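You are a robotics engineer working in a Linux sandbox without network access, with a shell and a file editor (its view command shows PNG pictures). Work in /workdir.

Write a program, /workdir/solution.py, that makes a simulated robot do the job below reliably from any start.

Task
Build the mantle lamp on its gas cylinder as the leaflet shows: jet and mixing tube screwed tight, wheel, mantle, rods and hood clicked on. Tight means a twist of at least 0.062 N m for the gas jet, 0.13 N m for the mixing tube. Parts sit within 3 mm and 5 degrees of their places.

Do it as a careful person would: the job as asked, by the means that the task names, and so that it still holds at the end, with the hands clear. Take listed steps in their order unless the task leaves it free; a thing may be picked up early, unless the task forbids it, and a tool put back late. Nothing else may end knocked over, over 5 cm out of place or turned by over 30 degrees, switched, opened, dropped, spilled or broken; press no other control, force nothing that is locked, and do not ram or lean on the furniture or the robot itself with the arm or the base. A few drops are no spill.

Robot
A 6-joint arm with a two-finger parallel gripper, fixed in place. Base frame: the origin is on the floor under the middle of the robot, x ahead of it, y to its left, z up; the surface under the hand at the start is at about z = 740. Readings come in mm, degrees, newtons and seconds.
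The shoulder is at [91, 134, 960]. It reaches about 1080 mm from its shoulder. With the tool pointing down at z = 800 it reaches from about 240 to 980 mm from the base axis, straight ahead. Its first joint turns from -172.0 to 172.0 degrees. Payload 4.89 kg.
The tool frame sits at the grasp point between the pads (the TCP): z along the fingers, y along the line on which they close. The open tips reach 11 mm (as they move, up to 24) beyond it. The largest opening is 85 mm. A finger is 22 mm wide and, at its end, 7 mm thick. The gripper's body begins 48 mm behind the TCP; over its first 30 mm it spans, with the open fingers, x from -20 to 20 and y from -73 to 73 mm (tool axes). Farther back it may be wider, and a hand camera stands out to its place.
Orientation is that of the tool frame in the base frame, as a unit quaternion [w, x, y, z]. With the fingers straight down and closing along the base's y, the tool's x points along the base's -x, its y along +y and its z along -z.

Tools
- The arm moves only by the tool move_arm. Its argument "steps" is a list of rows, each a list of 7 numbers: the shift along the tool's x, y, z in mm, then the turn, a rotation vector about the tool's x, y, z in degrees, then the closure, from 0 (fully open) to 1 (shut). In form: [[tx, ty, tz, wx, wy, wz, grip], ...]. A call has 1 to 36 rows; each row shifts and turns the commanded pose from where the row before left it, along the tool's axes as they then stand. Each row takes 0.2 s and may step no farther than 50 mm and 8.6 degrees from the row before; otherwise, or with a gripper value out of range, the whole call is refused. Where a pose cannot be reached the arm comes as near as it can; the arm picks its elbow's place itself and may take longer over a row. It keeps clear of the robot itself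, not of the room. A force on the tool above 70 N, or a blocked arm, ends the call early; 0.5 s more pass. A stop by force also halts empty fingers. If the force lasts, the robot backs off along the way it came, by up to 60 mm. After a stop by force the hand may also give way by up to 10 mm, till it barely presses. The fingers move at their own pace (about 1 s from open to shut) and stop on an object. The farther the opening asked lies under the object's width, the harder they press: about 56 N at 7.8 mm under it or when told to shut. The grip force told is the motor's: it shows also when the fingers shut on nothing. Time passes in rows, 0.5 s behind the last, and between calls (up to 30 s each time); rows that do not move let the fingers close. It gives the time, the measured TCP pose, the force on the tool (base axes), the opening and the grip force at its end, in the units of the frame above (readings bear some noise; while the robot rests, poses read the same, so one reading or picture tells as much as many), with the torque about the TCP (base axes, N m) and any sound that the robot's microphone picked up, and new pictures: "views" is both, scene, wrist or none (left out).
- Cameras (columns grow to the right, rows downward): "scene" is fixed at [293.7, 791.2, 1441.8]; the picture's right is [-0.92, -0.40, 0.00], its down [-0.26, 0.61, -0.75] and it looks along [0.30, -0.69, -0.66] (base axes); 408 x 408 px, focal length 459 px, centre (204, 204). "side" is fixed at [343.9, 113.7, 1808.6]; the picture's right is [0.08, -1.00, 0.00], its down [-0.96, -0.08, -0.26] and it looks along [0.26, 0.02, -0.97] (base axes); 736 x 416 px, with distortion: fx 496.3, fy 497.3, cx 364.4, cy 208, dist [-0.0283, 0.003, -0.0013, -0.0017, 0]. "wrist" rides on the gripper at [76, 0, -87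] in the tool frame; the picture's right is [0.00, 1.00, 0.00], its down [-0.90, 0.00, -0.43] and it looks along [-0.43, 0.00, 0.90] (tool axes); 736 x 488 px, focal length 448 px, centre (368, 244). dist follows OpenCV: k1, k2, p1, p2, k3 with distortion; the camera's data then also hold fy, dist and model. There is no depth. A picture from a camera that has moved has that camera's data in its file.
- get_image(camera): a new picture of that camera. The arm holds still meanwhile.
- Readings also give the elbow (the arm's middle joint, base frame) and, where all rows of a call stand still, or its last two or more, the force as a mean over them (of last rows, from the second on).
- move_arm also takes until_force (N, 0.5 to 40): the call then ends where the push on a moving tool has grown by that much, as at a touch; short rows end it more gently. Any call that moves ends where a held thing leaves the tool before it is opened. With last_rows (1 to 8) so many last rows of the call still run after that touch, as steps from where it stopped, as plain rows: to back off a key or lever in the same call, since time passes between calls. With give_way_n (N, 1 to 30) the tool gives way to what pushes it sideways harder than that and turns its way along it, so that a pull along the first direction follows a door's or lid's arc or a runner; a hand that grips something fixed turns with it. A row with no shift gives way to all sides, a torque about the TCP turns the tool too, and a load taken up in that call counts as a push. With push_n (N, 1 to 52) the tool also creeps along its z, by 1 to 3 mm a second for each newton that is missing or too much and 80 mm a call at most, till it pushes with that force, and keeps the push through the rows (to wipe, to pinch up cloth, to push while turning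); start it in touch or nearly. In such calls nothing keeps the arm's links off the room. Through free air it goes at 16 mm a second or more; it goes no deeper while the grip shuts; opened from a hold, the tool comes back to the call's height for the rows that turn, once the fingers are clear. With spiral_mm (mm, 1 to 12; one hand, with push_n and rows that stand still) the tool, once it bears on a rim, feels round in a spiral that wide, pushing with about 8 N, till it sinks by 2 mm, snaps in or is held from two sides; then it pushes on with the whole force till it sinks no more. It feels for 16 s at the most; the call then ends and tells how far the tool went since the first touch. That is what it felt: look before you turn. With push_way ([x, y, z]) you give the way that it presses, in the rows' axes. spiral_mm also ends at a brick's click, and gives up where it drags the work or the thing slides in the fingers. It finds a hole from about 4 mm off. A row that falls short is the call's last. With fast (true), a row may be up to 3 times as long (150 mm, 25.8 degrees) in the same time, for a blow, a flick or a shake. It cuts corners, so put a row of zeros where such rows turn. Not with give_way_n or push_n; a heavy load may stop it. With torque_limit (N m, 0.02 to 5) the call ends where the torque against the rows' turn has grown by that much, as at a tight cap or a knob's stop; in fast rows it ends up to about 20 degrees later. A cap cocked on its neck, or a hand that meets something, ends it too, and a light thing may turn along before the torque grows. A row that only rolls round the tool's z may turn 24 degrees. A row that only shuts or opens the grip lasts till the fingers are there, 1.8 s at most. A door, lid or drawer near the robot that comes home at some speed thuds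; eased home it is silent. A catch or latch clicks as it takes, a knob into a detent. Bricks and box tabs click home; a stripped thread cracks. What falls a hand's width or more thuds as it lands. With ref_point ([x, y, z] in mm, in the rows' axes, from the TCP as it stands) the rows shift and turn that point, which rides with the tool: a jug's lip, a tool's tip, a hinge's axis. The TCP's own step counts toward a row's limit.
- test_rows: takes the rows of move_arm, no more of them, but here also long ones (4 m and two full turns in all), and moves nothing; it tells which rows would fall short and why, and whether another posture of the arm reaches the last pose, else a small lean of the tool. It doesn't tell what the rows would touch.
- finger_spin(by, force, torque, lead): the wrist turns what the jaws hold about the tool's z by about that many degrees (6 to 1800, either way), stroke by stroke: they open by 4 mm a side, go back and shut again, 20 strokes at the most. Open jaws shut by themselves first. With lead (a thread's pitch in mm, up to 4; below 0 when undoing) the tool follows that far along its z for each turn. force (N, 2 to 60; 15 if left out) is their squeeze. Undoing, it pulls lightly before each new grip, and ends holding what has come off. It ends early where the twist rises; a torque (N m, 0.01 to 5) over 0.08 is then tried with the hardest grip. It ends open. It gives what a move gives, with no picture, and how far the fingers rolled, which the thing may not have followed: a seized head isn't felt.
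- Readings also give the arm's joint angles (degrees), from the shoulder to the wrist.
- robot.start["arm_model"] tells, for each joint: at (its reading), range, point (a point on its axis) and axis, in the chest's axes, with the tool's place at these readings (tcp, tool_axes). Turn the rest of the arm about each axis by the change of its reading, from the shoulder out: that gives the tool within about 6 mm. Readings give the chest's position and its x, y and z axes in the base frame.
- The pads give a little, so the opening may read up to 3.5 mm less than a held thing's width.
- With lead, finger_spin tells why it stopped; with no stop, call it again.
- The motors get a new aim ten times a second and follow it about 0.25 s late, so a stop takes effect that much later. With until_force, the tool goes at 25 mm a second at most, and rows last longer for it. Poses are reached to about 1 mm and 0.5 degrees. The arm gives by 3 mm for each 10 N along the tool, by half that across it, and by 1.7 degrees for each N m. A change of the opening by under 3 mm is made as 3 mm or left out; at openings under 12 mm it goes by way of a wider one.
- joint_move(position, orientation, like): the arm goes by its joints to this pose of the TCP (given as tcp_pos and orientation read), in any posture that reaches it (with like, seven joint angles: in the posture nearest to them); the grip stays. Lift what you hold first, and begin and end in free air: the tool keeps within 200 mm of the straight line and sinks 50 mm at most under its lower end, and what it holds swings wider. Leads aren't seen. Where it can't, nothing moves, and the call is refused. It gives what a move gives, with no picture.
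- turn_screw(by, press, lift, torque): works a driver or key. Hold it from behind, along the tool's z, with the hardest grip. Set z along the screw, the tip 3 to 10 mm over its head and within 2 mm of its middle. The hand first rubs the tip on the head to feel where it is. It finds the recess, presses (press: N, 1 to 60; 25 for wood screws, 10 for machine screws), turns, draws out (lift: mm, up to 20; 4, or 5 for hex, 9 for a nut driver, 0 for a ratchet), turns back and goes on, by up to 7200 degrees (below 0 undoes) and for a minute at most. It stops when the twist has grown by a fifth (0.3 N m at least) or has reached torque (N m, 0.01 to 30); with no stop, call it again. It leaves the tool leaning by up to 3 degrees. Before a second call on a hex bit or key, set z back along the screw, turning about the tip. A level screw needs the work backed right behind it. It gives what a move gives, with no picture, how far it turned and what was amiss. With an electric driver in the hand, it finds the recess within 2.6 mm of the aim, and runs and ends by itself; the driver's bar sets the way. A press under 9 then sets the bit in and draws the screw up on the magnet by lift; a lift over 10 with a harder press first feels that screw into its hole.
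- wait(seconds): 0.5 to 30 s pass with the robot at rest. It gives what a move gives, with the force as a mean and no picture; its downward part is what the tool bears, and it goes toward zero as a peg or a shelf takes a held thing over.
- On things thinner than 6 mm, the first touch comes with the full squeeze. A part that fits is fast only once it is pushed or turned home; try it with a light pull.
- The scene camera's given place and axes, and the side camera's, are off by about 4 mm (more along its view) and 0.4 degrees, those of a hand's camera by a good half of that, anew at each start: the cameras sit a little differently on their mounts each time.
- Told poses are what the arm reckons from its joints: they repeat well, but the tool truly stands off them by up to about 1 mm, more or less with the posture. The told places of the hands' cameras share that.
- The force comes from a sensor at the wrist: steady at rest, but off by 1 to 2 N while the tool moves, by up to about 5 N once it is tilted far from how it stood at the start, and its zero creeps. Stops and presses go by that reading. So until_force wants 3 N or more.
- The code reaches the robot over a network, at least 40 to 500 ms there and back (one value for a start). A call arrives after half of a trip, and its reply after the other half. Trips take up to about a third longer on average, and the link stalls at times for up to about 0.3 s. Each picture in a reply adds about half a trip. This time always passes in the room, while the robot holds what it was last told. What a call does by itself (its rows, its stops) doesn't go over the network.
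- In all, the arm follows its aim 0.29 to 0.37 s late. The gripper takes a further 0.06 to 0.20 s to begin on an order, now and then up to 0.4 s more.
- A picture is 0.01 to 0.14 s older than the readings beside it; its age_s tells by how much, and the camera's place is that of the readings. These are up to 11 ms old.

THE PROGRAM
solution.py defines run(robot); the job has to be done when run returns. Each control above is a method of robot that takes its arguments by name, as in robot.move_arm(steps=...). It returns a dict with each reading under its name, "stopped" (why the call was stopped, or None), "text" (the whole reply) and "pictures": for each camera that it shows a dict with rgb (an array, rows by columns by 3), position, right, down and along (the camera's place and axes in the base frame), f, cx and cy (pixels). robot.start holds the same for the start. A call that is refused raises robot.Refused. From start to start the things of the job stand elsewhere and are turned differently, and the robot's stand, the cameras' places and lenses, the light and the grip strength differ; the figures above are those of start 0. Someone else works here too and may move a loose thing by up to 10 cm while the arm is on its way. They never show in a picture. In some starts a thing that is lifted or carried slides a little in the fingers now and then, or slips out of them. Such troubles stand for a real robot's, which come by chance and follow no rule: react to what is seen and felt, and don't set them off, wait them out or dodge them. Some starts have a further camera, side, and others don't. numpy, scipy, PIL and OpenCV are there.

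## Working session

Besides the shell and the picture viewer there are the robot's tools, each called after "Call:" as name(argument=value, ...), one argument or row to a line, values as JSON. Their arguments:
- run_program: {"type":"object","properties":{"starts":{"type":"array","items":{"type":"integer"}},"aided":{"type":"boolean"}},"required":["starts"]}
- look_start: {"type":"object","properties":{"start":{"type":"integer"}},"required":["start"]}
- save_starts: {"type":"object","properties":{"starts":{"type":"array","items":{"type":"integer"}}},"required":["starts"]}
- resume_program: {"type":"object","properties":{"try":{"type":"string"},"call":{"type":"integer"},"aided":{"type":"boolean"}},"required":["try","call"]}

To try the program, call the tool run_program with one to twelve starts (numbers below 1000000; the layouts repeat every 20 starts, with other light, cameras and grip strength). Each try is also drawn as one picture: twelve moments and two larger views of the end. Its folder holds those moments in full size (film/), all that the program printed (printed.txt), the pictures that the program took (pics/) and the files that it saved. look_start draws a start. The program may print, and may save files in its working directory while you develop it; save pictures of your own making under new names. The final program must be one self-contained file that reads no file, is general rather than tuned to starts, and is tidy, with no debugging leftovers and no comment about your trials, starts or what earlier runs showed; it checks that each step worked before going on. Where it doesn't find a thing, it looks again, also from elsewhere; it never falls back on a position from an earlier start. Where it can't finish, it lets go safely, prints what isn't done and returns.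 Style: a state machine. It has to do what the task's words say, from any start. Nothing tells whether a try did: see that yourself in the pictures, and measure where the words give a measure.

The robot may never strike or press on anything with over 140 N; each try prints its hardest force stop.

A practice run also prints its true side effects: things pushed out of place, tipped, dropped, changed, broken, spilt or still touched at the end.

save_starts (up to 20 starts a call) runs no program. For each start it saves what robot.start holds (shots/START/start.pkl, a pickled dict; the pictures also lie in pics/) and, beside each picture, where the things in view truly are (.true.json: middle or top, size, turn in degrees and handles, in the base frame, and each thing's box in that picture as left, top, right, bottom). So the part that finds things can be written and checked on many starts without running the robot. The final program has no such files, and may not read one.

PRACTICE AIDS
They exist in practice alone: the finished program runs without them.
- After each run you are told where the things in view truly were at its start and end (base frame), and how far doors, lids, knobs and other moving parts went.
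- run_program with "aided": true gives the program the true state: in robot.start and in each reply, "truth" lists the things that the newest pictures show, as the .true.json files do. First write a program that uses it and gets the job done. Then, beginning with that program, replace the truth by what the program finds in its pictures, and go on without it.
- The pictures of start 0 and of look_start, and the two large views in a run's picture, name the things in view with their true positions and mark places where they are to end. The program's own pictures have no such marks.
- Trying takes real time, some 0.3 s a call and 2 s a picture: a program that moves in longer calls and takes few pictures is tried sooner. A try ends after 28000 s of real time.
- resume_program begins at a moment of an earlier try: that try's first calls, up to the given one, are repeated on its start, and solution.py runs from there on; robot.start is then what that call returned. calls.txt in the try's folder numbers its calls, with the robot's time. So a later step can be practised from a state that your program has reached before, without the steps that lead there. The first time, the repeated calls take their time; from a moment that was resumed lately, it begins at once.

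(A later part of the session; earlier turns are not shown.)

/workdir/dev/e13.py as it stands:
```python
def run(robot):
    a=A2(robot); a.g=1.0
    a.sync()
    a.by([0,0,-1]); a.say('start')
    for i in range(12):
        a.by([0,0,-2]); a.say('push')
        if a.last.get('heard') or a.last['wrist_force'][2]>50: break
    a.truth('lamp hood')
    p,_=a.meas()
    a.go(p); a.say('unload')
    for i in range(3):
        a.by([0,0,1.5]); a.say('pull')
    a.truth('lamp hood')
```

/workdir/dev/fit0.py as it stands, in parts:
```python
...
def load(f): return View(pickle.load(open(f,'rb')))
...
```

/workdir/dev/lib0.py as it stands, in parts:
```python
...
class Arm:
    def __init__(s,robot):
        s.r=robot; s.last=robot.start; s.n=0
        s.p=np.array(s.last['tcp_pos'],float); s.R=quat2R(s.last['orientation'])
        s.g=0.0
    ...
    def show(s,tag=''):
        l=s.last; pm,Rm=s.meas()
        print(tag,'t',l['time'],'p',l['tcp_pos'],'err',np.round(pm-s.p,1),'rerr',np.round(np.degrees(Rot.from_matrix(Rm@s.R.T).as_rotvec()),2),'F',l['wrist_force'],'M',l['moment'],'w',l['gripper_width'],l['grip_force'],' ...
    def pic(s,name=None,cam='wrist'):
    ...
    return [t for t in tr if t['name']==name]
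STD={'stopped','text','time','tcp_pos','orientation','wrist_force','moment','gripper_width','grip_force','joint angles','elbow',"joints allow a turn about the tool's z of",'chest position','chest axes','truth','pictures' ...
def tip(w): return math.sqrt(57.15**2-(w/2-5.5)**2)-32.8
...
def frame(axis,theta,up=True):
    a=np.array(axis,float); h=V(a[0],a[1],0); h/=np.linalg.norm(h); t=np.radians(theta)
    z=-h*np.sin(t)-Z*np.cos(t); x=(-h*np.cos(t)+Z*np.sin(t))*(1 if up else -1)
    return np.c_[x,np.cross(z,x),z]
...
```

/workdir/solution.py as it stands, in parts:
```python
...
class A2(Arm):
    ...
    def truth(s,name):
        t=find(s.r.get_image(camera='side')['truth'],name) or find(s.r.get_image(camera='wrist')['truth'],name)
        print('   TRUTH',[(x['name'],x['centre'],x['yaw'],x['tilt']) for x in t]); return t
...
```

View /workdir/view/a.png

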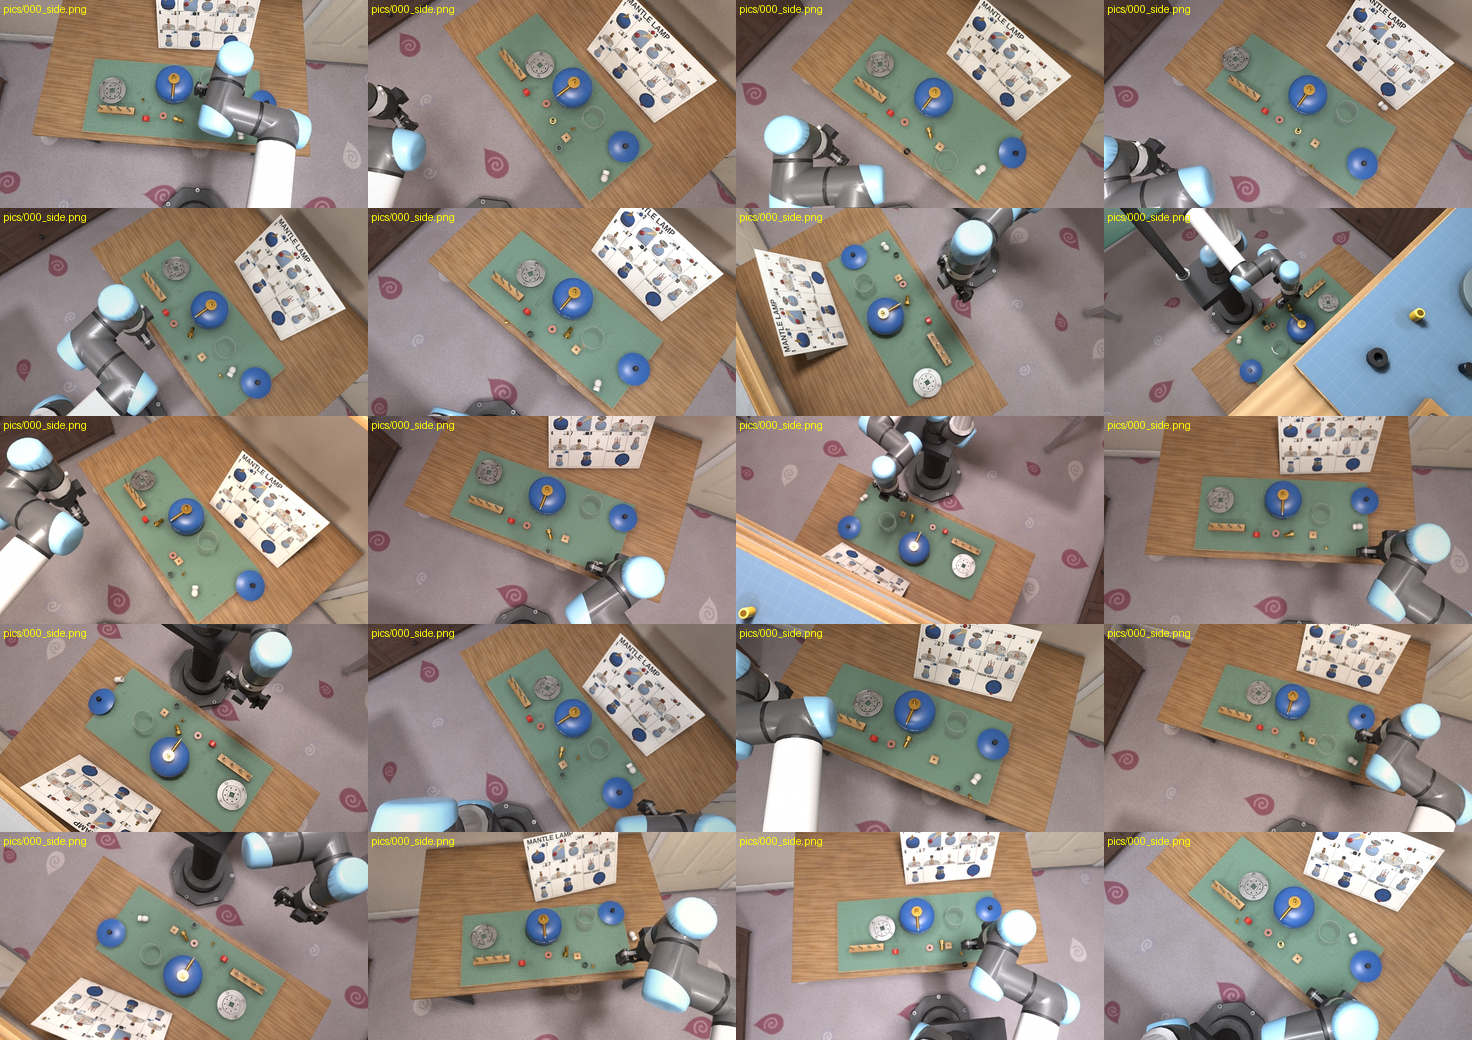

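```bash
mkdir -p /workdir/src; cd /workdir/src
cat > m0_head.py <<'EOF'
"""Builds the mantle lamp on its gas cylinder, in the order of the leaflet.

The wrist camera finds every part by its colour and then fits the part's outline to several
pictures. A model of the hand and of the bench picks grips and paths that touch nothing else.
Parts are set on by feel, and each step is checked before the next one begins.

Lengths are in mm, angles in degrees, forces in N and torques in N m.
"""
import itertools
import math
from collections import namedtuple

import cv2
import numpy as np
from scipy.optimize import least_squares
from scipy.spatial.transform import Rotation


class Trouble(Exception):
    """A step did not go as planned; it may be tried again."""


EOF
cat > m1_geom.py <<'EOF'
# ---------------------------------------------------------------------------------------------
# Geometry
# ---------------------------------------------------------------------------------------------

X, Y, Z = np.eye(3)
POINTING_DOWN = np.diag([-1.0, 1.0, -1.0])


def vector(*values):
    return np.array(values, float)


def length(v):
    return float(np.linalg.norm(v))


def unit(v):
    return v / np.linalg.norm(v)


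def turn(rotation_vector):
    return cv2.Rodrigues(np.radians(np.asarray(rotation_vector, float)))[0]


def turn_of(matrix):
    return Rotation.from_matrix(matrix).as_rotvec(degrees=True)


def angle(a, b):
    return math.degrees(math.atan2(length(np.cross(a, b)), float(a @ b)))


def swing(a, b):
    """The shortest rotation that takes the direction a to the direction b."""
    normal = np.cross(a, b)
    if length(normal) < 1e-9:
        normal = np.cross(a, X if abs(a[0]) < 0.9 else Y)
    return turn(unit(normal) * angle(a, b))


def heading(degrees):
    return vector(math.cos(math.radians(degrees)), math.sin(math.radians(degrees)), 0)


def bearing(v):
    return math.degrees(math.atan2(v[1], v[0]))


def distance_to_segment(points, a, b):
    share = np.clip((points - a) @ (b - a) / max((b - a) @ (b - a), 1e-9), 0, 1)
    return np.linalg.norm(points - a - share[:, None] * (b - a), axis=1)


def distance_to_box(points, half):
    """Signed distance of points from a box around the origin."""
    beyond = np.abs(points) - half
    return np.linalg.norm(np.maximum(beyond, 0), axis=-1) + np.minimum(beyond.max(axis=-1), 0)


class Pose:
    """A place p and an orientation R."""

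    def __init__(self, p=(0, 0, 0), R=None):
        self.p = np.array(p, float)
        self.R = np.eye(3) if R is None else R

    def __matmul__(self, other):
        return Pose(self.p + self.R @ other.p, self.R @ other.R)

    @property
    def axis(self):
        return self.R[:, 2]

    def inverse(self):
        return Pose(-self.p @ self.R, self.R.T)

    def shifted(self, by):
        return Pose(self.p + by, self.R)

    def turned(self, rotation, pivot):
        return Pose(pivot + rotation @ (self.p - pivot), rotation @ self.R)

    def outer(self, points):
        return points @ self.R.T + self.p

    def inner(self, points):
        return (points - self.p) @ self.R


def straight(start, goal, step=40.0, twist=8.0):
    """Poses from after start up to goal, no farther apart than step and twist."""
    rotation = turn_of(goal.R @ start.R.T)
    count = max(1, math.ceil(max(length(goal.p - start.p) / step, length(rotation) / twist)))
    return [Pose(start.p + (goal.p - start.p) * k / count, turn(rotation * k / count) @ start.R)
            for k in range(1, count + 1)]


# ---------------------------------------------------------------------------------------------
# The things of the job. A part's origin is the middle of its lower end as it sits in the lamp.
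# ---------------------------------------------------------------------------------------------

Solid = namedtuple("Solid", "corners skin")


def circle(radius, z, sides=48, phase=0.0, at=(0, 0)):
    a = np.radians(phase + np.arange(sides) * 360 / sides)
    return np.c_[at[0] + radius * np.cos(a), at[1] + radius * np.sin(a), np.full(sides, float(z))]


def lathe(*profile, sides=40, phase=0.0, frame=Pose()):
    """A convex turned body, given by (radius, height) pairs."""
    corners = np.concatenate([circle(r, z, sides, phase) for r, z in profile])
    line = np.array([(0, profile[0][1]), *profile, (0, profile[-1][1])], float)
    spacing = 4.0 + line[:, 0].max() / 16
    skin = [circle(r, z, max(1, math.ceil(2 * math.pi * r / spacing)))
            for a, b in zip(line, line[1:])
            for r, z in np.linspace(a, b, math.ceil(length(b - a) / spacing) + 1)[1:]]
    return Solid(frame.outer(corners), frame.outer(np.concatenate(skin)))


def cuboid(xs, ys, zs, spacing=6.0, frame=Pose()):
    ticks = [np.linspace(a, b, math.ceil((b - a) / spacing) + 1) for a, b in (xs, ys, zs)]
    grid = np.array(list(itertools.product(*ticks)))
    on_face = ((grid == grid[0]) | (grid == grid[-1])).any(axis=1)
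    corners = np.array(list(itertools.product(xs, ys, zs)), float)
    return Solid(frame.outer(corners), frame.outer(grid[on_face]))


class Shape:
    """Convex solids, whose common outline is seen, and marks: closed edges on upper faces."""

    def __init__(self, *solids, marks=()):
        self.solids = [solid.corners for solid in solids]
        self.marks = list(marks)
        self.skin = np.concatenate([solid.skin for solid in solids])
        self.corners = np.concatenate(self.solids)
        self.middle = (self.corners.min(axis=0) + self.corners.max(axis=0)) / 2
        self.half = self.corners.max(axis=0) - self.middle
        self.height = 2 * self.half[2]


SPINDLE = Pose((0, 0, 110), turn(-90 * Y))
SOCKETS = [51 * heading(45 + 90 * k) for k in range(4)]
BULB = [(13.8 * math.cos(a), 27.9 + 15.8 * math.sin(a)) for a in np.linspace(-1.2, 1.5, 12)]
TANK = lathe((66, 0), (76, 10), (80, 25), (80, 62), (76, 76), (66, 88), (45, 97), (16, 101))
STEM = lathe((5.7, 126), (5.7, 148.8), (4.5, 150), sides=32)
FLANGE = lathe((22.2, 118), (22.2, 121.6), sides=64)
BOSS = lathe((13.5, 121.6), (13.5, 126), sides=4, phase=45)
SHAFT = lathe((6.26, 0), (6.26, 70.1), sides=32, frame=SPINDLE)
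PIN = lathe((3.5, 68), (3.5, 79.3), (2.5, 82.1), sides=32, frame=SPINDLE)

SHAPES = {
    "cylinder": Shape(TANK, STEM, FLANGE, BOSS, SHAFT, PIN),
    "valve": Shape(STEM, FLANGE, BOSS, SHAFT, PIN),
    "wheel": Shape(lathe((13, 0), (15.5, 2.5), (15.5, 19.7), (13, 22.2), sides=8, phase=22.5)),
    "dish": Shape(lathe((60.1, 0), (60.1, 13.2), sides=96),
                  marks=[circle(14.5, 7.2, 4, 45)]
                  + [circle(5.8, 14, 24, at=socket) for socket in SOCKETS]
                  + [circle(2.7, 4.3, 20, at=27 * heading(22.5 + 45 * k)) for k in range(8)]),
    "ring": Shape(lathe((15.9, 0), (15.9, 9.8)), marks=[circle(6.3, 9.8, 32)]),
    "jet": Shape(lathe((2.2, 0), (2.7, 0.6), (2.7, 8), sides=20),
                 lathe((5.77, 8), (5.77, 15.5), (3.5, 19.5), sides=6)),
    "tube": Shape(lathe((12.85, 0), (12.85, 12.9)), lathe((8.95, 12), (8.95, 42.3), (7.9, 43.8))),
    "sleeve": Shape(lathe((12.3, 0), (12.3, 12.6))),
    "mantle": Shape(lathe((12.45, 0), (12.45, 13.2)), lathe(*BULB, sides=32)),
    "rod": Shape(lathe((2.6, 0), (3.45, 1), (3.45, 95), (2.6, 96), sides=20)),
    "glass": Shape(lathe((42, 0), (42, 96), sides=72), marks=[circle(42, 96, 72), circle(39, 96, 72)]),
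    "hood": Shape(lathe((62.2, 9.5), (40, 18.5), (12, 24), sides=96),
                  lathe((9.8, 23), (9.8, 38.5), (8.4, 40), sides=32),
                  lathe((38, 0), (38, 10))),
    "rack": Shape(cuboid((-15, 15), (-80, 80), (0, 26))),
    "block": Shape(cuboid((-15, 15), (-15, 15), (0, 8))),
    "leaflet": Shape(cuboid((0, 2), (-210, 210), (0, 300), 15, Pose(R=turn(28 * Y)))),
}
BOARD_HALF = vector(170, 380, 5.5)
BOARD_MIDDLE = vector(-55, 0, -5.5)


def kind_of(name):
    return name.split()[0]


def shape_of(name):
    return SHAPES[kind_of(name)]


def middle_of(name, pose):
    return pose.outer(shape_of(name).middle)


EOF
cat > m2_robot.py <<'EOF'
# ---------------------------------------------------------------------------------------------
# The robot
# ---------------------------------------------------------------------------------------------

FULL_OPENING = 85.0
PAD_HALF = 11.0
LINK_RADIUS = 62.0
ROLL_LIMIT = 168.0

Posture = namedtuple("Posture", "roll links")


def tip_reach(opening):
    """How far the finger tips stand beyond the TCP."""
    return math.sqrt(57.15 ** 2 - (opening / 2 - 5.5) ** 2) - 32.8


def span(xs, ys, zs):
    bounds = np.array([xs, ys, zs], float)
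    return Pose(bounds.mean(axis=1)), np.abs(bounds[:, 1] - bounds[:, 0]) / 2


def finger_boxes(opening):
    """Boxes (pose, half size) in the tool frame around both fingers, the tips first."""
    tip, pad = tip_reach(opening), opening / 2
    layers = [(PAD_HALF, pad, pad + 7.5, tip, tip - 15),
              (PAD_HALF + 1, pad, pad + 15, tip - 15, tip - 37),
              (20, pad, pad + 24, tip - 37, tip - 46),
              (20, pad / 2, min(pad + 40, 74), tip - 46, -52)]
    return [span((-x, x), (side * inner, side * outer), (z0, z1))
            for x, inner, outer, z0, z1 in layers for side in (1, -1)]


BODY_BOXES = [
    span((-23, 23), (-76, 76), (-105, -48)),
    span((-42, 42), (-42, 42), (-200, -80)),
    span((-60, 70), (-22, 22), (-130, -82)),
    (Pose((82, 0, -103), turn(-25.4 * Y)), vector(17, 19, 19)),
]


class Kinematics:
    """The arm's build: three parallel joints in a plane, then two joints at the wrist."""

    def __init__(self, start):
        model = start["arm_model"]
        points = np.array(model["point"], float)
        normal = np.array(model["axis"][1], float)
        tcp, along = np.array(model["tcp"], float), np.array(model["axis"][6], float)
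        wrist = tcp + along * ((points[5] - tcp) @ along)

        def in_plane(v):
            return length(v - normal * (v @ normal))

        self.base = points[0] + start["chest position"]
        self.tool = length(wrist - tcp)
        self.offset = float((wrist - points[0]) @ normal)
        self.neck = length(wrist - points[5])
        self.crank = length(points[5] - points[4])
        self.upper = in_plane(points[3] - points[1])
        self.fore = in_plane(points[4] - points[3])

    def _wrist(self, p, along):
        wrist = p - self.tool * along
        out = wrist - self.base
        lean = math.degrees(math.asin(min(1.0, self.offset / length(out[:2]))))
        normal = heading(bearing(out) - lean + 90)
        return wrist, normal, unit(np.cross(along, normal))

    def posture(self, tool):
        """The last joint's angle and the links near the hand, or None where out of reach."""
        wrist, normal, neck = self._wrist(tool.p, tool.axis)
        knuckle = wrist - self.neck * neck
        joint = knuckle - self.crank * normal
        reach = knuckle - self.offset * normal - self.base
        far = length(reach)
        roll = math.degrees(math.atan2(-tool.R[:, 0] @ np.cross(tool.axis, neck), -tool.R[:, 0] @ neck))
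        if (not 260 < far < self.upper + self.fore - 25 or length(reach[:2]) < 190
                or abs(roll) > ROLL_LIMIT or abs(tool.axis @ normal) > 0.92):
            return None
        share = (far ** 2 + self.upper ** 2 - self.fore ** 2) / (2 * far)
        elbow = self.base + (share * reach + math.sqrt(self.upper ** 2 - share ** 2) * np.cross(reach, normal)) / far
        return Posture(roll, [(wrist + 50 * tool.axis, wrist), (wrist + 10 * neck, knuckle - 10 * neck),
                              (knuckle, joint - 10 * normal), (joint, elbow)])

    def glide(self, start, goal):
        """Poses from after start up to goal that turn the last joint evenly, or None."""
        ends = self.posture(start), self.posture(goal)
        if None in ends:
            return straight(start, goal) if ends[1] else None
        lean = turn_of(swing(start.axis, goal.axis))
        count = len(straight(start, goal))
        while True:
            poses = [start]
            for share in np.arange(1, count + 1) / count:
                p = start.p + share * (goal.p - start.p)
                along = turn(lean * share) @ start.axis
                roll = ends[0].roll + share * (ends[1].roll - ends[0].roll)
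                x = -turn(roll * along) @ self._wrist(p, along)[2]
                poses.append(Pose(p, np.c_[x, np.cross(along, x), along]))
            worst = max(length(turn_of(b.R @ a.R.T)) for a, b in zip(poses, poses[1:]))
            if worst <= 8.3:
                return poses[1:]
            count = math.ceil(count * worst / 8.0)


class Arm:
    """Moves the tool to poses in the base frame and keeps the newest readings."""

    def __init__(self, robot):
        self.robot = robot
        self.kinematics = Kinematics(robot.start)
        self.sounds = []
        self.note(robot.start)
        self.aim = self.pose
        self.closure = float(np.clip(1 - self.opening / FULL_OPENING, 0, 1))

    def note(self, reply):
        w, x, y, z = reply["orientation"]
        self.reply = reply
        self.pose = Pose(reply["tcp_pos"], Rotation.from_quat([x, y, z, w]).as_matrix())
        self.force = np.array(reply["wrist_force"], float)
        self.moment = np.array(reply["moment"], float)
        self.opening = float(reply["gripper_width"])
        if reply.get("heard"):
            self.sounds.append(str(reply["heard"]))

    def follow(self, poses, opening=None, views="none", **options):
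        """Runs through the poses, a row each. Tells whether it got to the last of them."""
        if opening is not None:
            self.closure = float(np.clip(1 - opening / FULL_OPENING, 0, 1))
        rows = []
        for pose in poses:
            step = self.aim.inverse() @ pose
            rows.append([*step.p.tolist(), *turn_of(step.R).tolist(), self.closure])
            self.aim = pose
        for first in range(0, len(rows), 36):
            last = first + 36 >= len(rows)
            self.note(self.robot.move_arm(steps=rows[first:first + 36], views=views if last else "none", **options))
            if self.reply["stopped"] or "out of reach" in self.reply["text"]:
                self.aim = self.pose
                return False
        return True

    def move(self, goal, step=40.0, **options):
        return self.follow(straight(self.aim, goal, step), **options)

    def shift(self, by, step=40.0, **options):
        return self.move(self.aim.shifted(by), step, **options)

    def settle(self, goal, within=0.35):
        """In free air: corrects the pose until it reads as the goal."""
        for _ in range(3):
            miss, twist = goal.p - self.pose.p, turn_of(goal.R @ self.pose.R.T)
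            if length(miss) < within and length(twist) < within:
                break
            self.move(Pose(self.aim.p + 0.85 * miss, turn(0.85 * twist) @ self.aim.R))
        self.aim = Pose(self.aim.p, self.pose.R)

    def grip(self, opening):
        self.follow([self.aim], opening)


EOF
cat > m3_world.py <<'EOF'
# ---------------------------------------------------------------------------------------------
# The bench as the robot knows it
# ---------------------------------------------------------------------------------------------

Load = namedtuple("Load", "name seat")  # a held thing and its pose in the tool frame


class Bench:
    """Where things stand, and how near the hand and the arm come to them."""

    def __init__(self, kinematics):
        self.kinematics = kinematics
        self.things = {}

    @property
    def lamp(self):
        return self.things["cylinder"]

    def board_distance(self, points):
        return distance_to_box(self.lamp.inner(points) - BOARD_MIDDLE, BOARD_HALF)

    def edge_distance(self, point):
        """How far a point lies inside the board's edge, seen from above."""
        return -float(distance_to_box((self.lamp.inner(point) - BOARD_MIDDLE)[:2], BOARD_HALF[:2]))

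    def ground(self, point):
        return self.lamp.p[2] - (0 if self.edge_distance(point) > 0 else 2 * BOARD_HALF[2])

    def cloud(self, without=()):
        clouds = [pose.outer(shape_of(name).skin) for name, pose in self.things.items() if name not in without]
        return np.concatenate(clouds or [np.zeros((1, 3))])

    def ground_gap(self, tool, opening):
        """The least distance of the hand from the board and the table."""
        if not self.things:
            return math.inf
        boxes = finger_boxes(opening) + BODY_BOXES
        signs = np.array(list(itertools.product((-1, 1), repeat=3)))
        points = [pose.outer(signs * half) for pose, half in boxes]
        edges = np.array([s for s in itertools.product(np.linspace(-1, 1, 13), repeat=3) if sum(map(abs, s)) - min(map(abs, s)) == 2])
        points += [pose.outer(edges * half) for pose, half in boxes[:2]]
        points = tool.outer(np.concatenate(points))
        table = self.lamp.p[2] - 2 * BOARD_HALF[2]
        return min(self.board_distance(points).min(), points[:, 2].min() - table)

    def gap(self, tool, opening, cloud, load=None):
        """The least distance of the hand, its load and the arm from the cloud; below 0 if out of reach."""
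        posture = self.kinematics.posture(tool)
        if posture is None:
            return -math.inf
        boxes = finger_boxes(opening) + BODY_BOXES
        if load:
            boxes.append((load.seat @ Pose(shape_of(load.name).middle), shape_of(load.name).half))
        near = tool.inner(cloud)
        near = near[(np.abs(near + 50 * Z) < (150, 150, 190)).all(axis=1)]
        gaps = [distance_to_box(pose.inner(near), half).min() for pose, half in boxes if len(near)]
        for a, b in posture.links:
            high = cloud[cloud[:, 2] > min(a[2], b[2]) - 2 * LINK_RADIUS]
            if len(high):
                gaps.append(distance_to_segment(high, a, b).min() - LINK_RADIUS)
        return min(gaps, default=math.inf)

    def route(self, start, goal, opening, load=None):
        """Poses that lead from start to goal clear of everything, by the lowest way; or None."""
        cloud = self.cloud()
        floor = self.lamp.p[2] if self.things else min(start.p[2], goal.p[2])
        end_gaps = [self.gap(pose, opening, cloud, load) for pose in (start, goal)]

        def is_clear(a, poses, margin):
            fine = [pose for a, b in zip([a] + poses, poses) for pose in straight(a, b, 22)]
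            return all(self.gap(pose, opening, cloud, load) >= margin for pose in fine)

        for height in floor + np.arange(60, 440, 40):
            above = [pose.shifted(Z * max(0, height - pose.p[2])) for pose in (start, goal)]
            across = self.kinematics.glide(*above)
            if across is None or not is_clear(above[0], across, 18):
                continue
            if min(self.ground_gap(pose, opening) for pose in across) < 20:
                continue
            rise, sink = straight(start, above[0]), straight(above[1], goal)
            if is_clear(above[1], sink, min(6, end_gaps[1] - 1)):
                rise = rise + rise[-1:] if above[0].p[2] > start.p[2] else []
                sink = across[-1:] + sink if above[1].p[2] > goal.p[2] else []
                return rise + across + sink
        return None

    def is_in_sight(self, eye, name, point):
        """Whether nothing else stands between the eye and a thing at that point."""
        room = min(length(shape_of(name).half[:2]), 14) + 3
        near_end = point + unit(eye - point) * 2 * room
        return distance_to_segment(self.cloud(without=(name,)), near_end, eye).min() > room


EOF

```

```text
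(no output)
```

```bash
cd /workdir/src
cat > /workdir/dev/collect.py <<'EOF'
import pickle
NAMES={'gas jet':'jet','mixing tube':'tube','lamp mantle':'mantle','air sleeve':'sleeve','spacer ring':'ring','lamp dish':'dish','lamp glass':'glass','lamp hood':'hood','valve wheel':'wheel'}
def stance(yaw,pitch=0): return turn(yaw*Z)@turn(-pitch*Y)@POINTING_DOWN
def run(robot):
    arm=Arm(robot); bench=Bench(arm.kinematics); P=robot.start['pictures']['wrist']
    mount=arm.pose.inverse()@Pose(P['position'],np.c_[P['right'],P['down'],P['along']])
    print('mount',mount.p.round(2),turn_of(mount.R).round(2))
    shots={'start':{k:v for k,v in robot.start.items()}}; truth={}
    def see(tr):
        rods=0
        for t in tr:
            truth[t['name'] if t['name']!='guard rod' else 'rod %d'%round(t['centre'][1]/10)]=t
    def snap(tag,pose):
        r=bench.route(arm.pose,pose,85)
        if r is None: print('no route',tag); return False
        arm.aim=arm.pose
        if not arm.follow(r+[pose,pose],85,views='wrist'): print('stopped',tag,arm.reply['text'][-200:]); return False
        P=arm.reply['pictures']['wrist']; see(arm.reply['truth'])
        shots[tag]=dict(P,rgb=cv2.imencode('.png',P['rgb'])[1],tcp=arm.reply['tcp_pos'],ori=arm.reply['orientation'],opening=arm.opening,truth=arm.reply['truth'])
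        post=arm.kinematics.posture(arm.pose)
        if abs(post.roll-arm.reply['joint angles'][6])>1.5 or length(arm.pose.p-pose.p)>3: print('odd',tag,post.roll,arm.reply['joint angles'],arm.pose.p-pose.p)
        return True
    def vp(target,dist,R,u=0,v=-0.1):
        eye=target-dist*(R@mount.R@unit(vector(u,v,1))); return Pose(eye-R@mount.p,R),eye
    def ok(pose): return bench.gap(pose,85,bench.cloud())>15 and bench.ground_gap(pose,85)>20
    see(robot.start['truth'])
    snap('over',Pose((480,130,1150),stance(0)))
    L=np.array(truth['gas cylinder']['centre']); L[2]=751; L[0]+=0.5
    bench.things['cylinder']=Pose(L)
    bench.things['leaflet']=Pose(L+(170,-90,-11)); bench.things['rack']=Pose(L+(-125,240,0)); bench.things['block']=Pose(L+(-135,-150,0))
    for k in range(4): bench.things['rod %d'%k]=Pose(L+(-125,180+40*k,0))
    def update():
        for n,m in NAMES.items():
            if n in truth: bench.things[m]=Pose(np.array(truth[n]['centre'])-shape_of(m).middle)
    for i,(dx,dy) in enumerate([(-170,-280),(-170,0),(-170,280),(50,280),(50,0),(50,-280)]):
        for pitch in (-14,0,10,20):
            pose,eye=vp(L+(dx,dy,0),400,stance(0,pitch),0,-0.2)
            if ok(pose): snap('survey%d'%i,pose); break
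    update()
    for i,(yaw,pitch,d,u,v) in enumerate([(0,0,280,0,-.1),(0,25,170,.3,0),(0,-22,160,-.3,-.2),(80,15,170,0,0),(150,-15,170,.2,0),(60,-10,260,-.4,-.2),(-70,15,170,0,0),(-120,-15,170,-.2,-.2)]):
        for dd in (0,40,80):
            pose,eye=vp(L+(-15,0,125),d+dd,stance(yaw,pitch),u,v)
            if ok(pose): snap('valve%d'%i,pose); break
        else: print('no valve view',i)
    names=sorted([n for n in list(NAMES.values())+['rack'] if n in bench.things],key=lambda n:bench.things[n].p[1])
    for n in names:
        c=middle_of(n,bench.things[n])+(Z*50 if n=='rack' else 0); base=170+1.2*length(shape_of(n).half)
        done=False
        for d in (base,base+50,base+110):
            for yaw in (0,45,-45,90,-90):
                vs=[vp(c,d,stance(yaw),u) for u in (-.42,.42)]
                if all(ok(p) and (n=='rack' or bench.is_in_sight(e,n,c)) for p,e in vs):
                    for i,(p,e) in enumerate(vs): snap('%s%d'%(n,i),p)
                    done=True; break
            if done: break
        if not done: print('no view',n)
        if n in('jet','sleeve','mantle','dish','glass','rack'):
            for y2 in (yaw+60,yaw-60,yaw+120,yaw-120):
                p,e=vp(c,base-10,stance(y2),0,0.1)
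                if ok(p): snap(n+'2',p); break
    arm.shift(Z*100)
    shots['truth']=truth
    pickle.dump(shots,open('data.pkl','wb')); print(len(shots),arm.reply['time'])
EOF
cat m0_head.py m1_geom.py m2_robot.py m3_world.py > /tmp/core.py
cat > /tmp/t1.py <<'EOF'
exec(open('/tmp/core.py').read())
import pickle,time
for s in (0,3,7):
    st=pickle.load(open(f'/workdir/shots/{s}/start.pkl','rb')); K=Kinematics(st)
    class R: start=st
    a=Arm(R); po=K.posture(a.pose)
    print({k:np.round(v,1) for k,v in K.__dict__.items()},po.roll,st['joint angles'],po.links[-1][1].round(),st['elbow'])
b=Bench(K); L=vector(690,170,751); b.things={'cylinder':Pose(L),'leaflet':Pose(L+(170,-90,-11)),'glass':Pose(L+(0,-150,0))}
print({k:len(v.skin) for k,v in SHAPES.items()})
t=time.time(); r=b.route(Pose(L+(-150,0,60),POINTING_DOWN),Pose(L+(0,200,60),turn(90*Z)@POINTING_DOWN),85); print(time.time()-t,[p.p.round() for p in r])
EOF
python /tmp/t1.py; cat /tmp/core.py ../dev/collect.py > ../solution.py
```

```text
{'base': array([ 60. ,   0. , 959.9]), 'tool': np.float64(242.0), 'offset': np.float64(134.0), 'neck': np.float64(99.9), 'crank': np.float64(127.0), 'upper': np.float64(425.0), 'fore': np.float64(392.0)} -13.051961806327123 [-13.0, 2.1, 0.0, 101.7, 103.8, 89.9, -13.1] [  75.   -3. 1385.] [77.1, 3.3, 1385.1]
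{'base': array([ 60. ,   0. , 960.1]), 'tool': np.float64(242.1), 'offset': np.float64(134.0), 'neck': np.float64(100.0), 'crank': np.float64(127.0), 'upper': np.float64(425.0), 'fore': np.float64(392.0)} 50.96861554317978 [51.0, -1.3, 0.0, 97.8, 96.5, 90.0, 51.0] [  54.   -7. 1385.] [49.1, -3.0, 1385.2]
{'base': array([ 6.010e+01, -1.000e-01,  9.602e+02]), 'tool': np.float64(242.1), 'offset': np.float64(134.0), 'neck': np.float64(99.9), 'crank': np.float64(126.9), 'upper': np.float64(425.0), 'fore': np.float64(392.0)} -2.5771302888231262 [-2.5, 0.3, 0.0, 103.3, 103.6, 90.0, -2.6] [  62.   -0. 1385.] [62.0, 6.9, 1384.9]
{'cylinder': 1616, 'valve': 507, 'wheel': 169, 'dish': 498, 'ring': 130, 'jet': 66, 'tube': 234, 'sleeve': 103, 'mantle': 257, 'rod': 153, 'glass': 887, 'hood': 873, 'rack': 592, 'block': 92, 'leaflet': 1218}
0.05869889259338379 [array([540., 170., 851.]), array([540., 170., 891.]), array([540., 170., 891.]), array([552., 187., 891.]), array([565., 203., 891.]), array([578., 220., 891.]), array([590., 237., 891.]), array([602., 253., 891.]), array([615., 270., 891.]), array([628., 287., 891.]), array([640., 303., 891.]), array([652., 320., 891.]), array([665., 337., 891.]), array([678., 353., 891.]), array([690., 370., 891.]), array([690., 370., 891.]), array([690., 370., 851.]), array([690., 370., 811.])]
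```

Call:
run_program(
  starts=[5,6,18],
  aided=true,
)

```text
start 5: the program crashed; ended at 4 s after 1 calls; force stops 0; side effects: none; picture: runs/015_start5/film.png
truly, at the start (base frame, mm): lamp dish middle [773.0, 279.0, 758.0], turned 58.0 degrees; spacer ring middle [651.0, 58.0, 756.0], turned -34.0 degrees; air sleeve middle [580.0, 111.0, 757.0], turned -37.0 degrees; lamp glass middle [709.0, -85.0, 799.0], turned -129.0 degrees; valve wheel middle [639.0, 180.0, 765.0], turned -90.0 degrees; gas jet middle [556.0, 219.0, 745.0], turned -136.0 degrees; mixing tube middle [682.0, -1.0, 763.0], turned -63.0 degrees; lamp mantle middle [598.0, -209.0, 765.0], turned -77.0 degrees; guard rod middle [665.0, 370.0, 799.0], turned -90.0 degrees; guard rod middle [665.0, 330.0, 799.0], turned -90.0 degrees; guard rod middle [665.0, 290.0, 799.0], turned -90.0 degrees; guard rod middle [665.0, 250.0, 799.0], turned -90.0 degrees; lamp hood middle [735.0, -281.0, 771.0], turned -174.0 degrees
truly, at the end (base frame, mm): lamp dish middle [773.0, 279.0, 758.0], turned 58.0 degrees; spacer ring middle [651.0, 58.0, 756.0], turned -34.0 degrees; air sleeve middle [580.0, 111.0, 757.0], turned -37.0 degrees; lamp glass middle [709.0, -85.0, 799.0], turned -129.0 degrees; valve wheel middle [639.0, 180.0, 765.0], turned -90.0 degrees; gas jet middle [556.0, 219.0, 745.0], turned -136.0 degrees; mixing tube middle [682.0, -1.0, 763.0], turned -63.0 degrees; lamp mantle middle [598.0, -209.0, 765.0], turned -77.0 degrees; guard rod middle [665.0, 370.0, 799.0], turned -90.0 degrees; guard rod middle [665.0, 330.0, 799.0], turned -90.0 degrees; guard rod middle [665.0, 290.0, 799.0], turned -90.0 degrees; guard rod middle [665.0, 250.0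, 799.0], turned -90.0 degrees; lamp hood middle [735.0, -281.0, 771.0], turned -174.0 degrees
mount [ 76.3  -0.7 -87.2] [-20.01 -20.03  88.29]
Traceback (most recent call last):
  File "solution.py", line 496, in run
    L=np.array(truth['gas cylinder']['centre']); L[2]=751; L[0]+=0.5
               ~~~~~^^^^^^^^^^^^^^^^
KeyError: 'gas cylinder'

start 6: the program ran to its end; ended at 116 s after 39 calls; force stops 0; side effects: none; picture: runs/015_start6/film.png
truly, at the start (base frame, mm): lamp dish middle [785.0, 554.0, 758.0], turned -179.0 degrees; spacer ring middle [647.0, 123.0, 756.0], turned 23.0 degrees; air sleeve middle [599.0, -18.0, 757.0], turned 148.0 degrees; lamp glass middle [795.0, 55.0, 799.0], turned -90.0 degrees; valve wheel middle [639.0, 330.0, 765.0], turned -90.0 degrees; gas jet middle [557.0, 302.0, 749.0], turned 86.0 degrees; mixing tube middle [670.0, 200.0, 763.0], turned -63.0 degrees; lamp mantle middle [624.0, -78.0, 765.0], turned -166.0 degrees; guard rod middle [665.0, 520.0, 799.0], turned -90.0 degrees; guard rod middle [665.0, 480.0, 799.0], turned -90.0 degrees; guard rod middle [665.0, 440.0, 799.0], turned -90.0 degrees; guard rod middle [665.0, 400.0, 799.0], turned -90.0 degrees; lamp hood middle [774.0, -115.0, 771.0], turned -102.0 degrees; gas cylinder middle [789.0, 220.0, 826.0], turned -90.0 degrees; mantle lamp board middle [735.0, 220.0, 758.0], turned -90.0 degrees
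truly, at the end (base frame, mm): lamp dish middle [785.0, 554.0, 758.0], turned -179.0 degrees; spacer ring middle [647.0, 123.0, 756.0], turned 23.0 degrees; air sleeve middle [599.0, -18.0, 757.0], turned 148.0 degrees; lamp glass middle [746.0, 80.0, 799.0], turned -91.0 degrees; valve wheel middle [639.0, 330.0, 765.0], turned -90.0 degrees; gas jet middle [557.0, 302.0, 749.0], turned 86.0 degrees; mixing tube middle [670.0, 200.0, 763.0], turned -63.0 degrees; lamp mantle middle [624.0, -78.0, 765.0], turned -166.0 degrees; guard rod middle [665.0, 520.0, 799.0], turned -90.0 degrees; guard rod middle [665.0, 480.0, 799.0], turned -90.0 degrees; guard rod middle [665.0, 440.0, 799.0], turned -90.0 degrees; guard rod middle [665.0, 400.0, 799.0], turned -90.0 degrees; lamp hood middle [774.0, -115.0, 771.0], turned -102.0 degrees; gas cylinder middle [789.0, 220.0, 826.0], turned -90.0 degrees; mantle lamp board middle [735.0, 220.0, 758.0], turned -90.0 degrees
mount [ 76.53  -0.1  -87.35] [-20.07 -19.88  88.29]
no valve view 2
no view dish
40 115.6

start 18: the program ran to its end; ended at 135 s after 42 calls; force stops 0; side effects: none; picture: runs/015_start18/film.png
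truly, at the start (base frame, mm): lamp dish middle [605.0, 286.0, 758.0], turned 102.0 degrees; spacer ring middle [496.0, 72.0, 756.0], turned -131.0 degrees; air sleeve middle [408.0, -83.0, 753.0], turned -21.0 degrees; lamp glass middle [617.0, -46.0, 799.0], turned -108.0 degrees; valve wheel middle [489.0, 230.0, 765.0], turned -90.0 degrees; gas jet middle [458.0, -71.0, 756.0], turned 131.0 degrees; mixing tube middle [503.0, 16.0, 763.0], turned -115.0 degrees; lamp mantle middle [545.0, -302.0, 753.0], turned -94.0 degrees; guard rod middle [515.0, 420.0, 799.0], turned -90.0 degrees; guard rod middle [515.0, 380.0, 799.0], turned -90.0 degrees; guard rod middle [515.0, 340.0, 799.0], turned -90.0 degrees; guard rod middle [515.0, 300.0, 799.0], turned -90.0 degrees; lamp hood middle [658.0, -225.0, 771.0], turned 14.0 degrees; gas cylinder middle [639.0, 120.0, 826.0], turned -90.0 degrees; mantle lamp board middle [585.0, 120.0, 758.0], turned -90.0 degrees
truly, at the end (base frame, mm): lamp dish middle [605.0, 286.0, 758.0], turned 102.0 degrees; spacer ring middle [496.0, 72.0, 756.0], turned -131.0 degrees; air sleeve middle [408.0, -83.0, 753.0], turned -21.0 degrees; lamp glass middle [617.0, -46.0, 799.0], turned -108.0 degrees; valve wheel middle [489.0, 230.0, 765.0], turned -90.0 degrees; gas jet middle [458.0, -71.0, 756.0], turned 131.0 degrees; mixing tube middle [503.0, 16.0, 763.0], turned -115.0 degrees; lamp mantle middle [545.0, -302.0, 753.0], turned -94.0 degrees; guard rod middle [515.0, 420.0, 799.0], turned -90.0 degrees; guard rod middle [515.0, 380.0, 799.0], turned -90.0 degrees; guard rod middle [515.0, 340.0, 799.0], turned -90.0 degrees; guard rod middle [515.0, 300.0, 799.0], turned -90.0 degrees; lamp hood middle [658.0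, -225.0, 771.0], turned 14.0 degrees; gas cylinder middle [639.0, 120.0, 826.0], turned -90.0 degrees; mantle lamp board middle [585.0, 120.0, 758.0], turned -90.0 degrees
mount [ 76.13   0.5  -87.35] [-19.9  -19.99  88.35]
43 134.9
```

```bash
cd /workdir; ls -la --time-style=full-iso runs/01[5-9]*/data.pkl
```

```text
-rw-r--r-- 1 agent agent 20101018 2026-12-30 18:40:02.315839507 +0000 runs/015_start18/data.pkl
-rw-r--r-- 1 agent agent 20961067 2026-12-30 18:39:53.631839140 +0000 runs/015_start6/data.pkl
```

```bash
cd /workdir; cat > dev/show.py <<'EOF'
import pickle,cv2,numpy as np,sys,glob
from PIL import Image
def data(s):
    return pickle.load(open(sorted(glob.glob(f'/workdir/runs/*_start{s}/data.pkl'))[-1],'rb'))
def rgb(P): return cv2.imdecode(P['rgb'],1) if P['rgb'].ndim<3 else P['rgb']
def sheet(ims,out='/workdir/view/a.png',cols=3,sc=1,labels=None):
    ims=[cv2.resize(np.ascontiguousarray(i),None,fx=sc,fy=sc,interpolation=cv2.INTER_AREA if sc<1 else cv2.INTER_CUBIC) for i in ims]
    h=max(i.shape[0] for i in ims); w=max(i.shape[1] for i in ims)
    W=np.zeros((h*((len(ims)+cols-1)//cols),w*cols,3),np.uint8)
    for k,i in enumerate(ims):
        if i.ndim==2: i=np.dstack([i]*3)
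        if labels: cv2.putText(i,str(labels[k]),(2,11),0,0.4,(255,255,0),1)
        W[h*(k//cols):h*(k//cols)+i.shape[0],w*(k%cols):w*(k%cols)+i.shape[1]]=i
    Image.fromarray(W).save(out)
EOF
cd dev; python -c "
from show import *
d=data(6); ks=['over']+['survey%d'%i for i in range(6)]+['valve1','valve4','jet0','jet2','glass0']
sheet([rgb(d[k]) for k in ks],sc=0.7,labels=ks)
"; python - <<'EOF'
s=open('/workdir/dev/collect.py').read()
s=s.replace("L=np.array(truth['gas cylinder']['centre']); L[2]=751; L[0]+=0.5","L=np.array(truth['gas cylinder']['centre'])+(.5,0,0) if 'gas cylinder' in truth else np.array(min((t['centre'] for n,t in truth.items() if n.startswith('rod')),key=lambda c:c[1]))+(125,-180,0)\n    L[2]=751; shots['L']=L")
s=s.replace("for yaw in (0,45,-45,90,-90):\n                vs=[vp(c,d,stance(yaw),u)","for yaw,pitch in ((0,0),(45,0),(-45,0),(30,15),(90,0),(-90,0)):\n                vs=[vp(c,d,stance(yaw,pitch),u)")
s=s.replace("(0,-22,160,-.3,-.2)","(0,-22,200,-.3,-.2)").replace("for dd in (0,40,80):","for dd in (0,40,80,130):")
open('/workdir/dev/collect.py','w').write(s)
EOF
cat /tmp/core.py collect.py > ../solution.py
```

```text
(no output)
```

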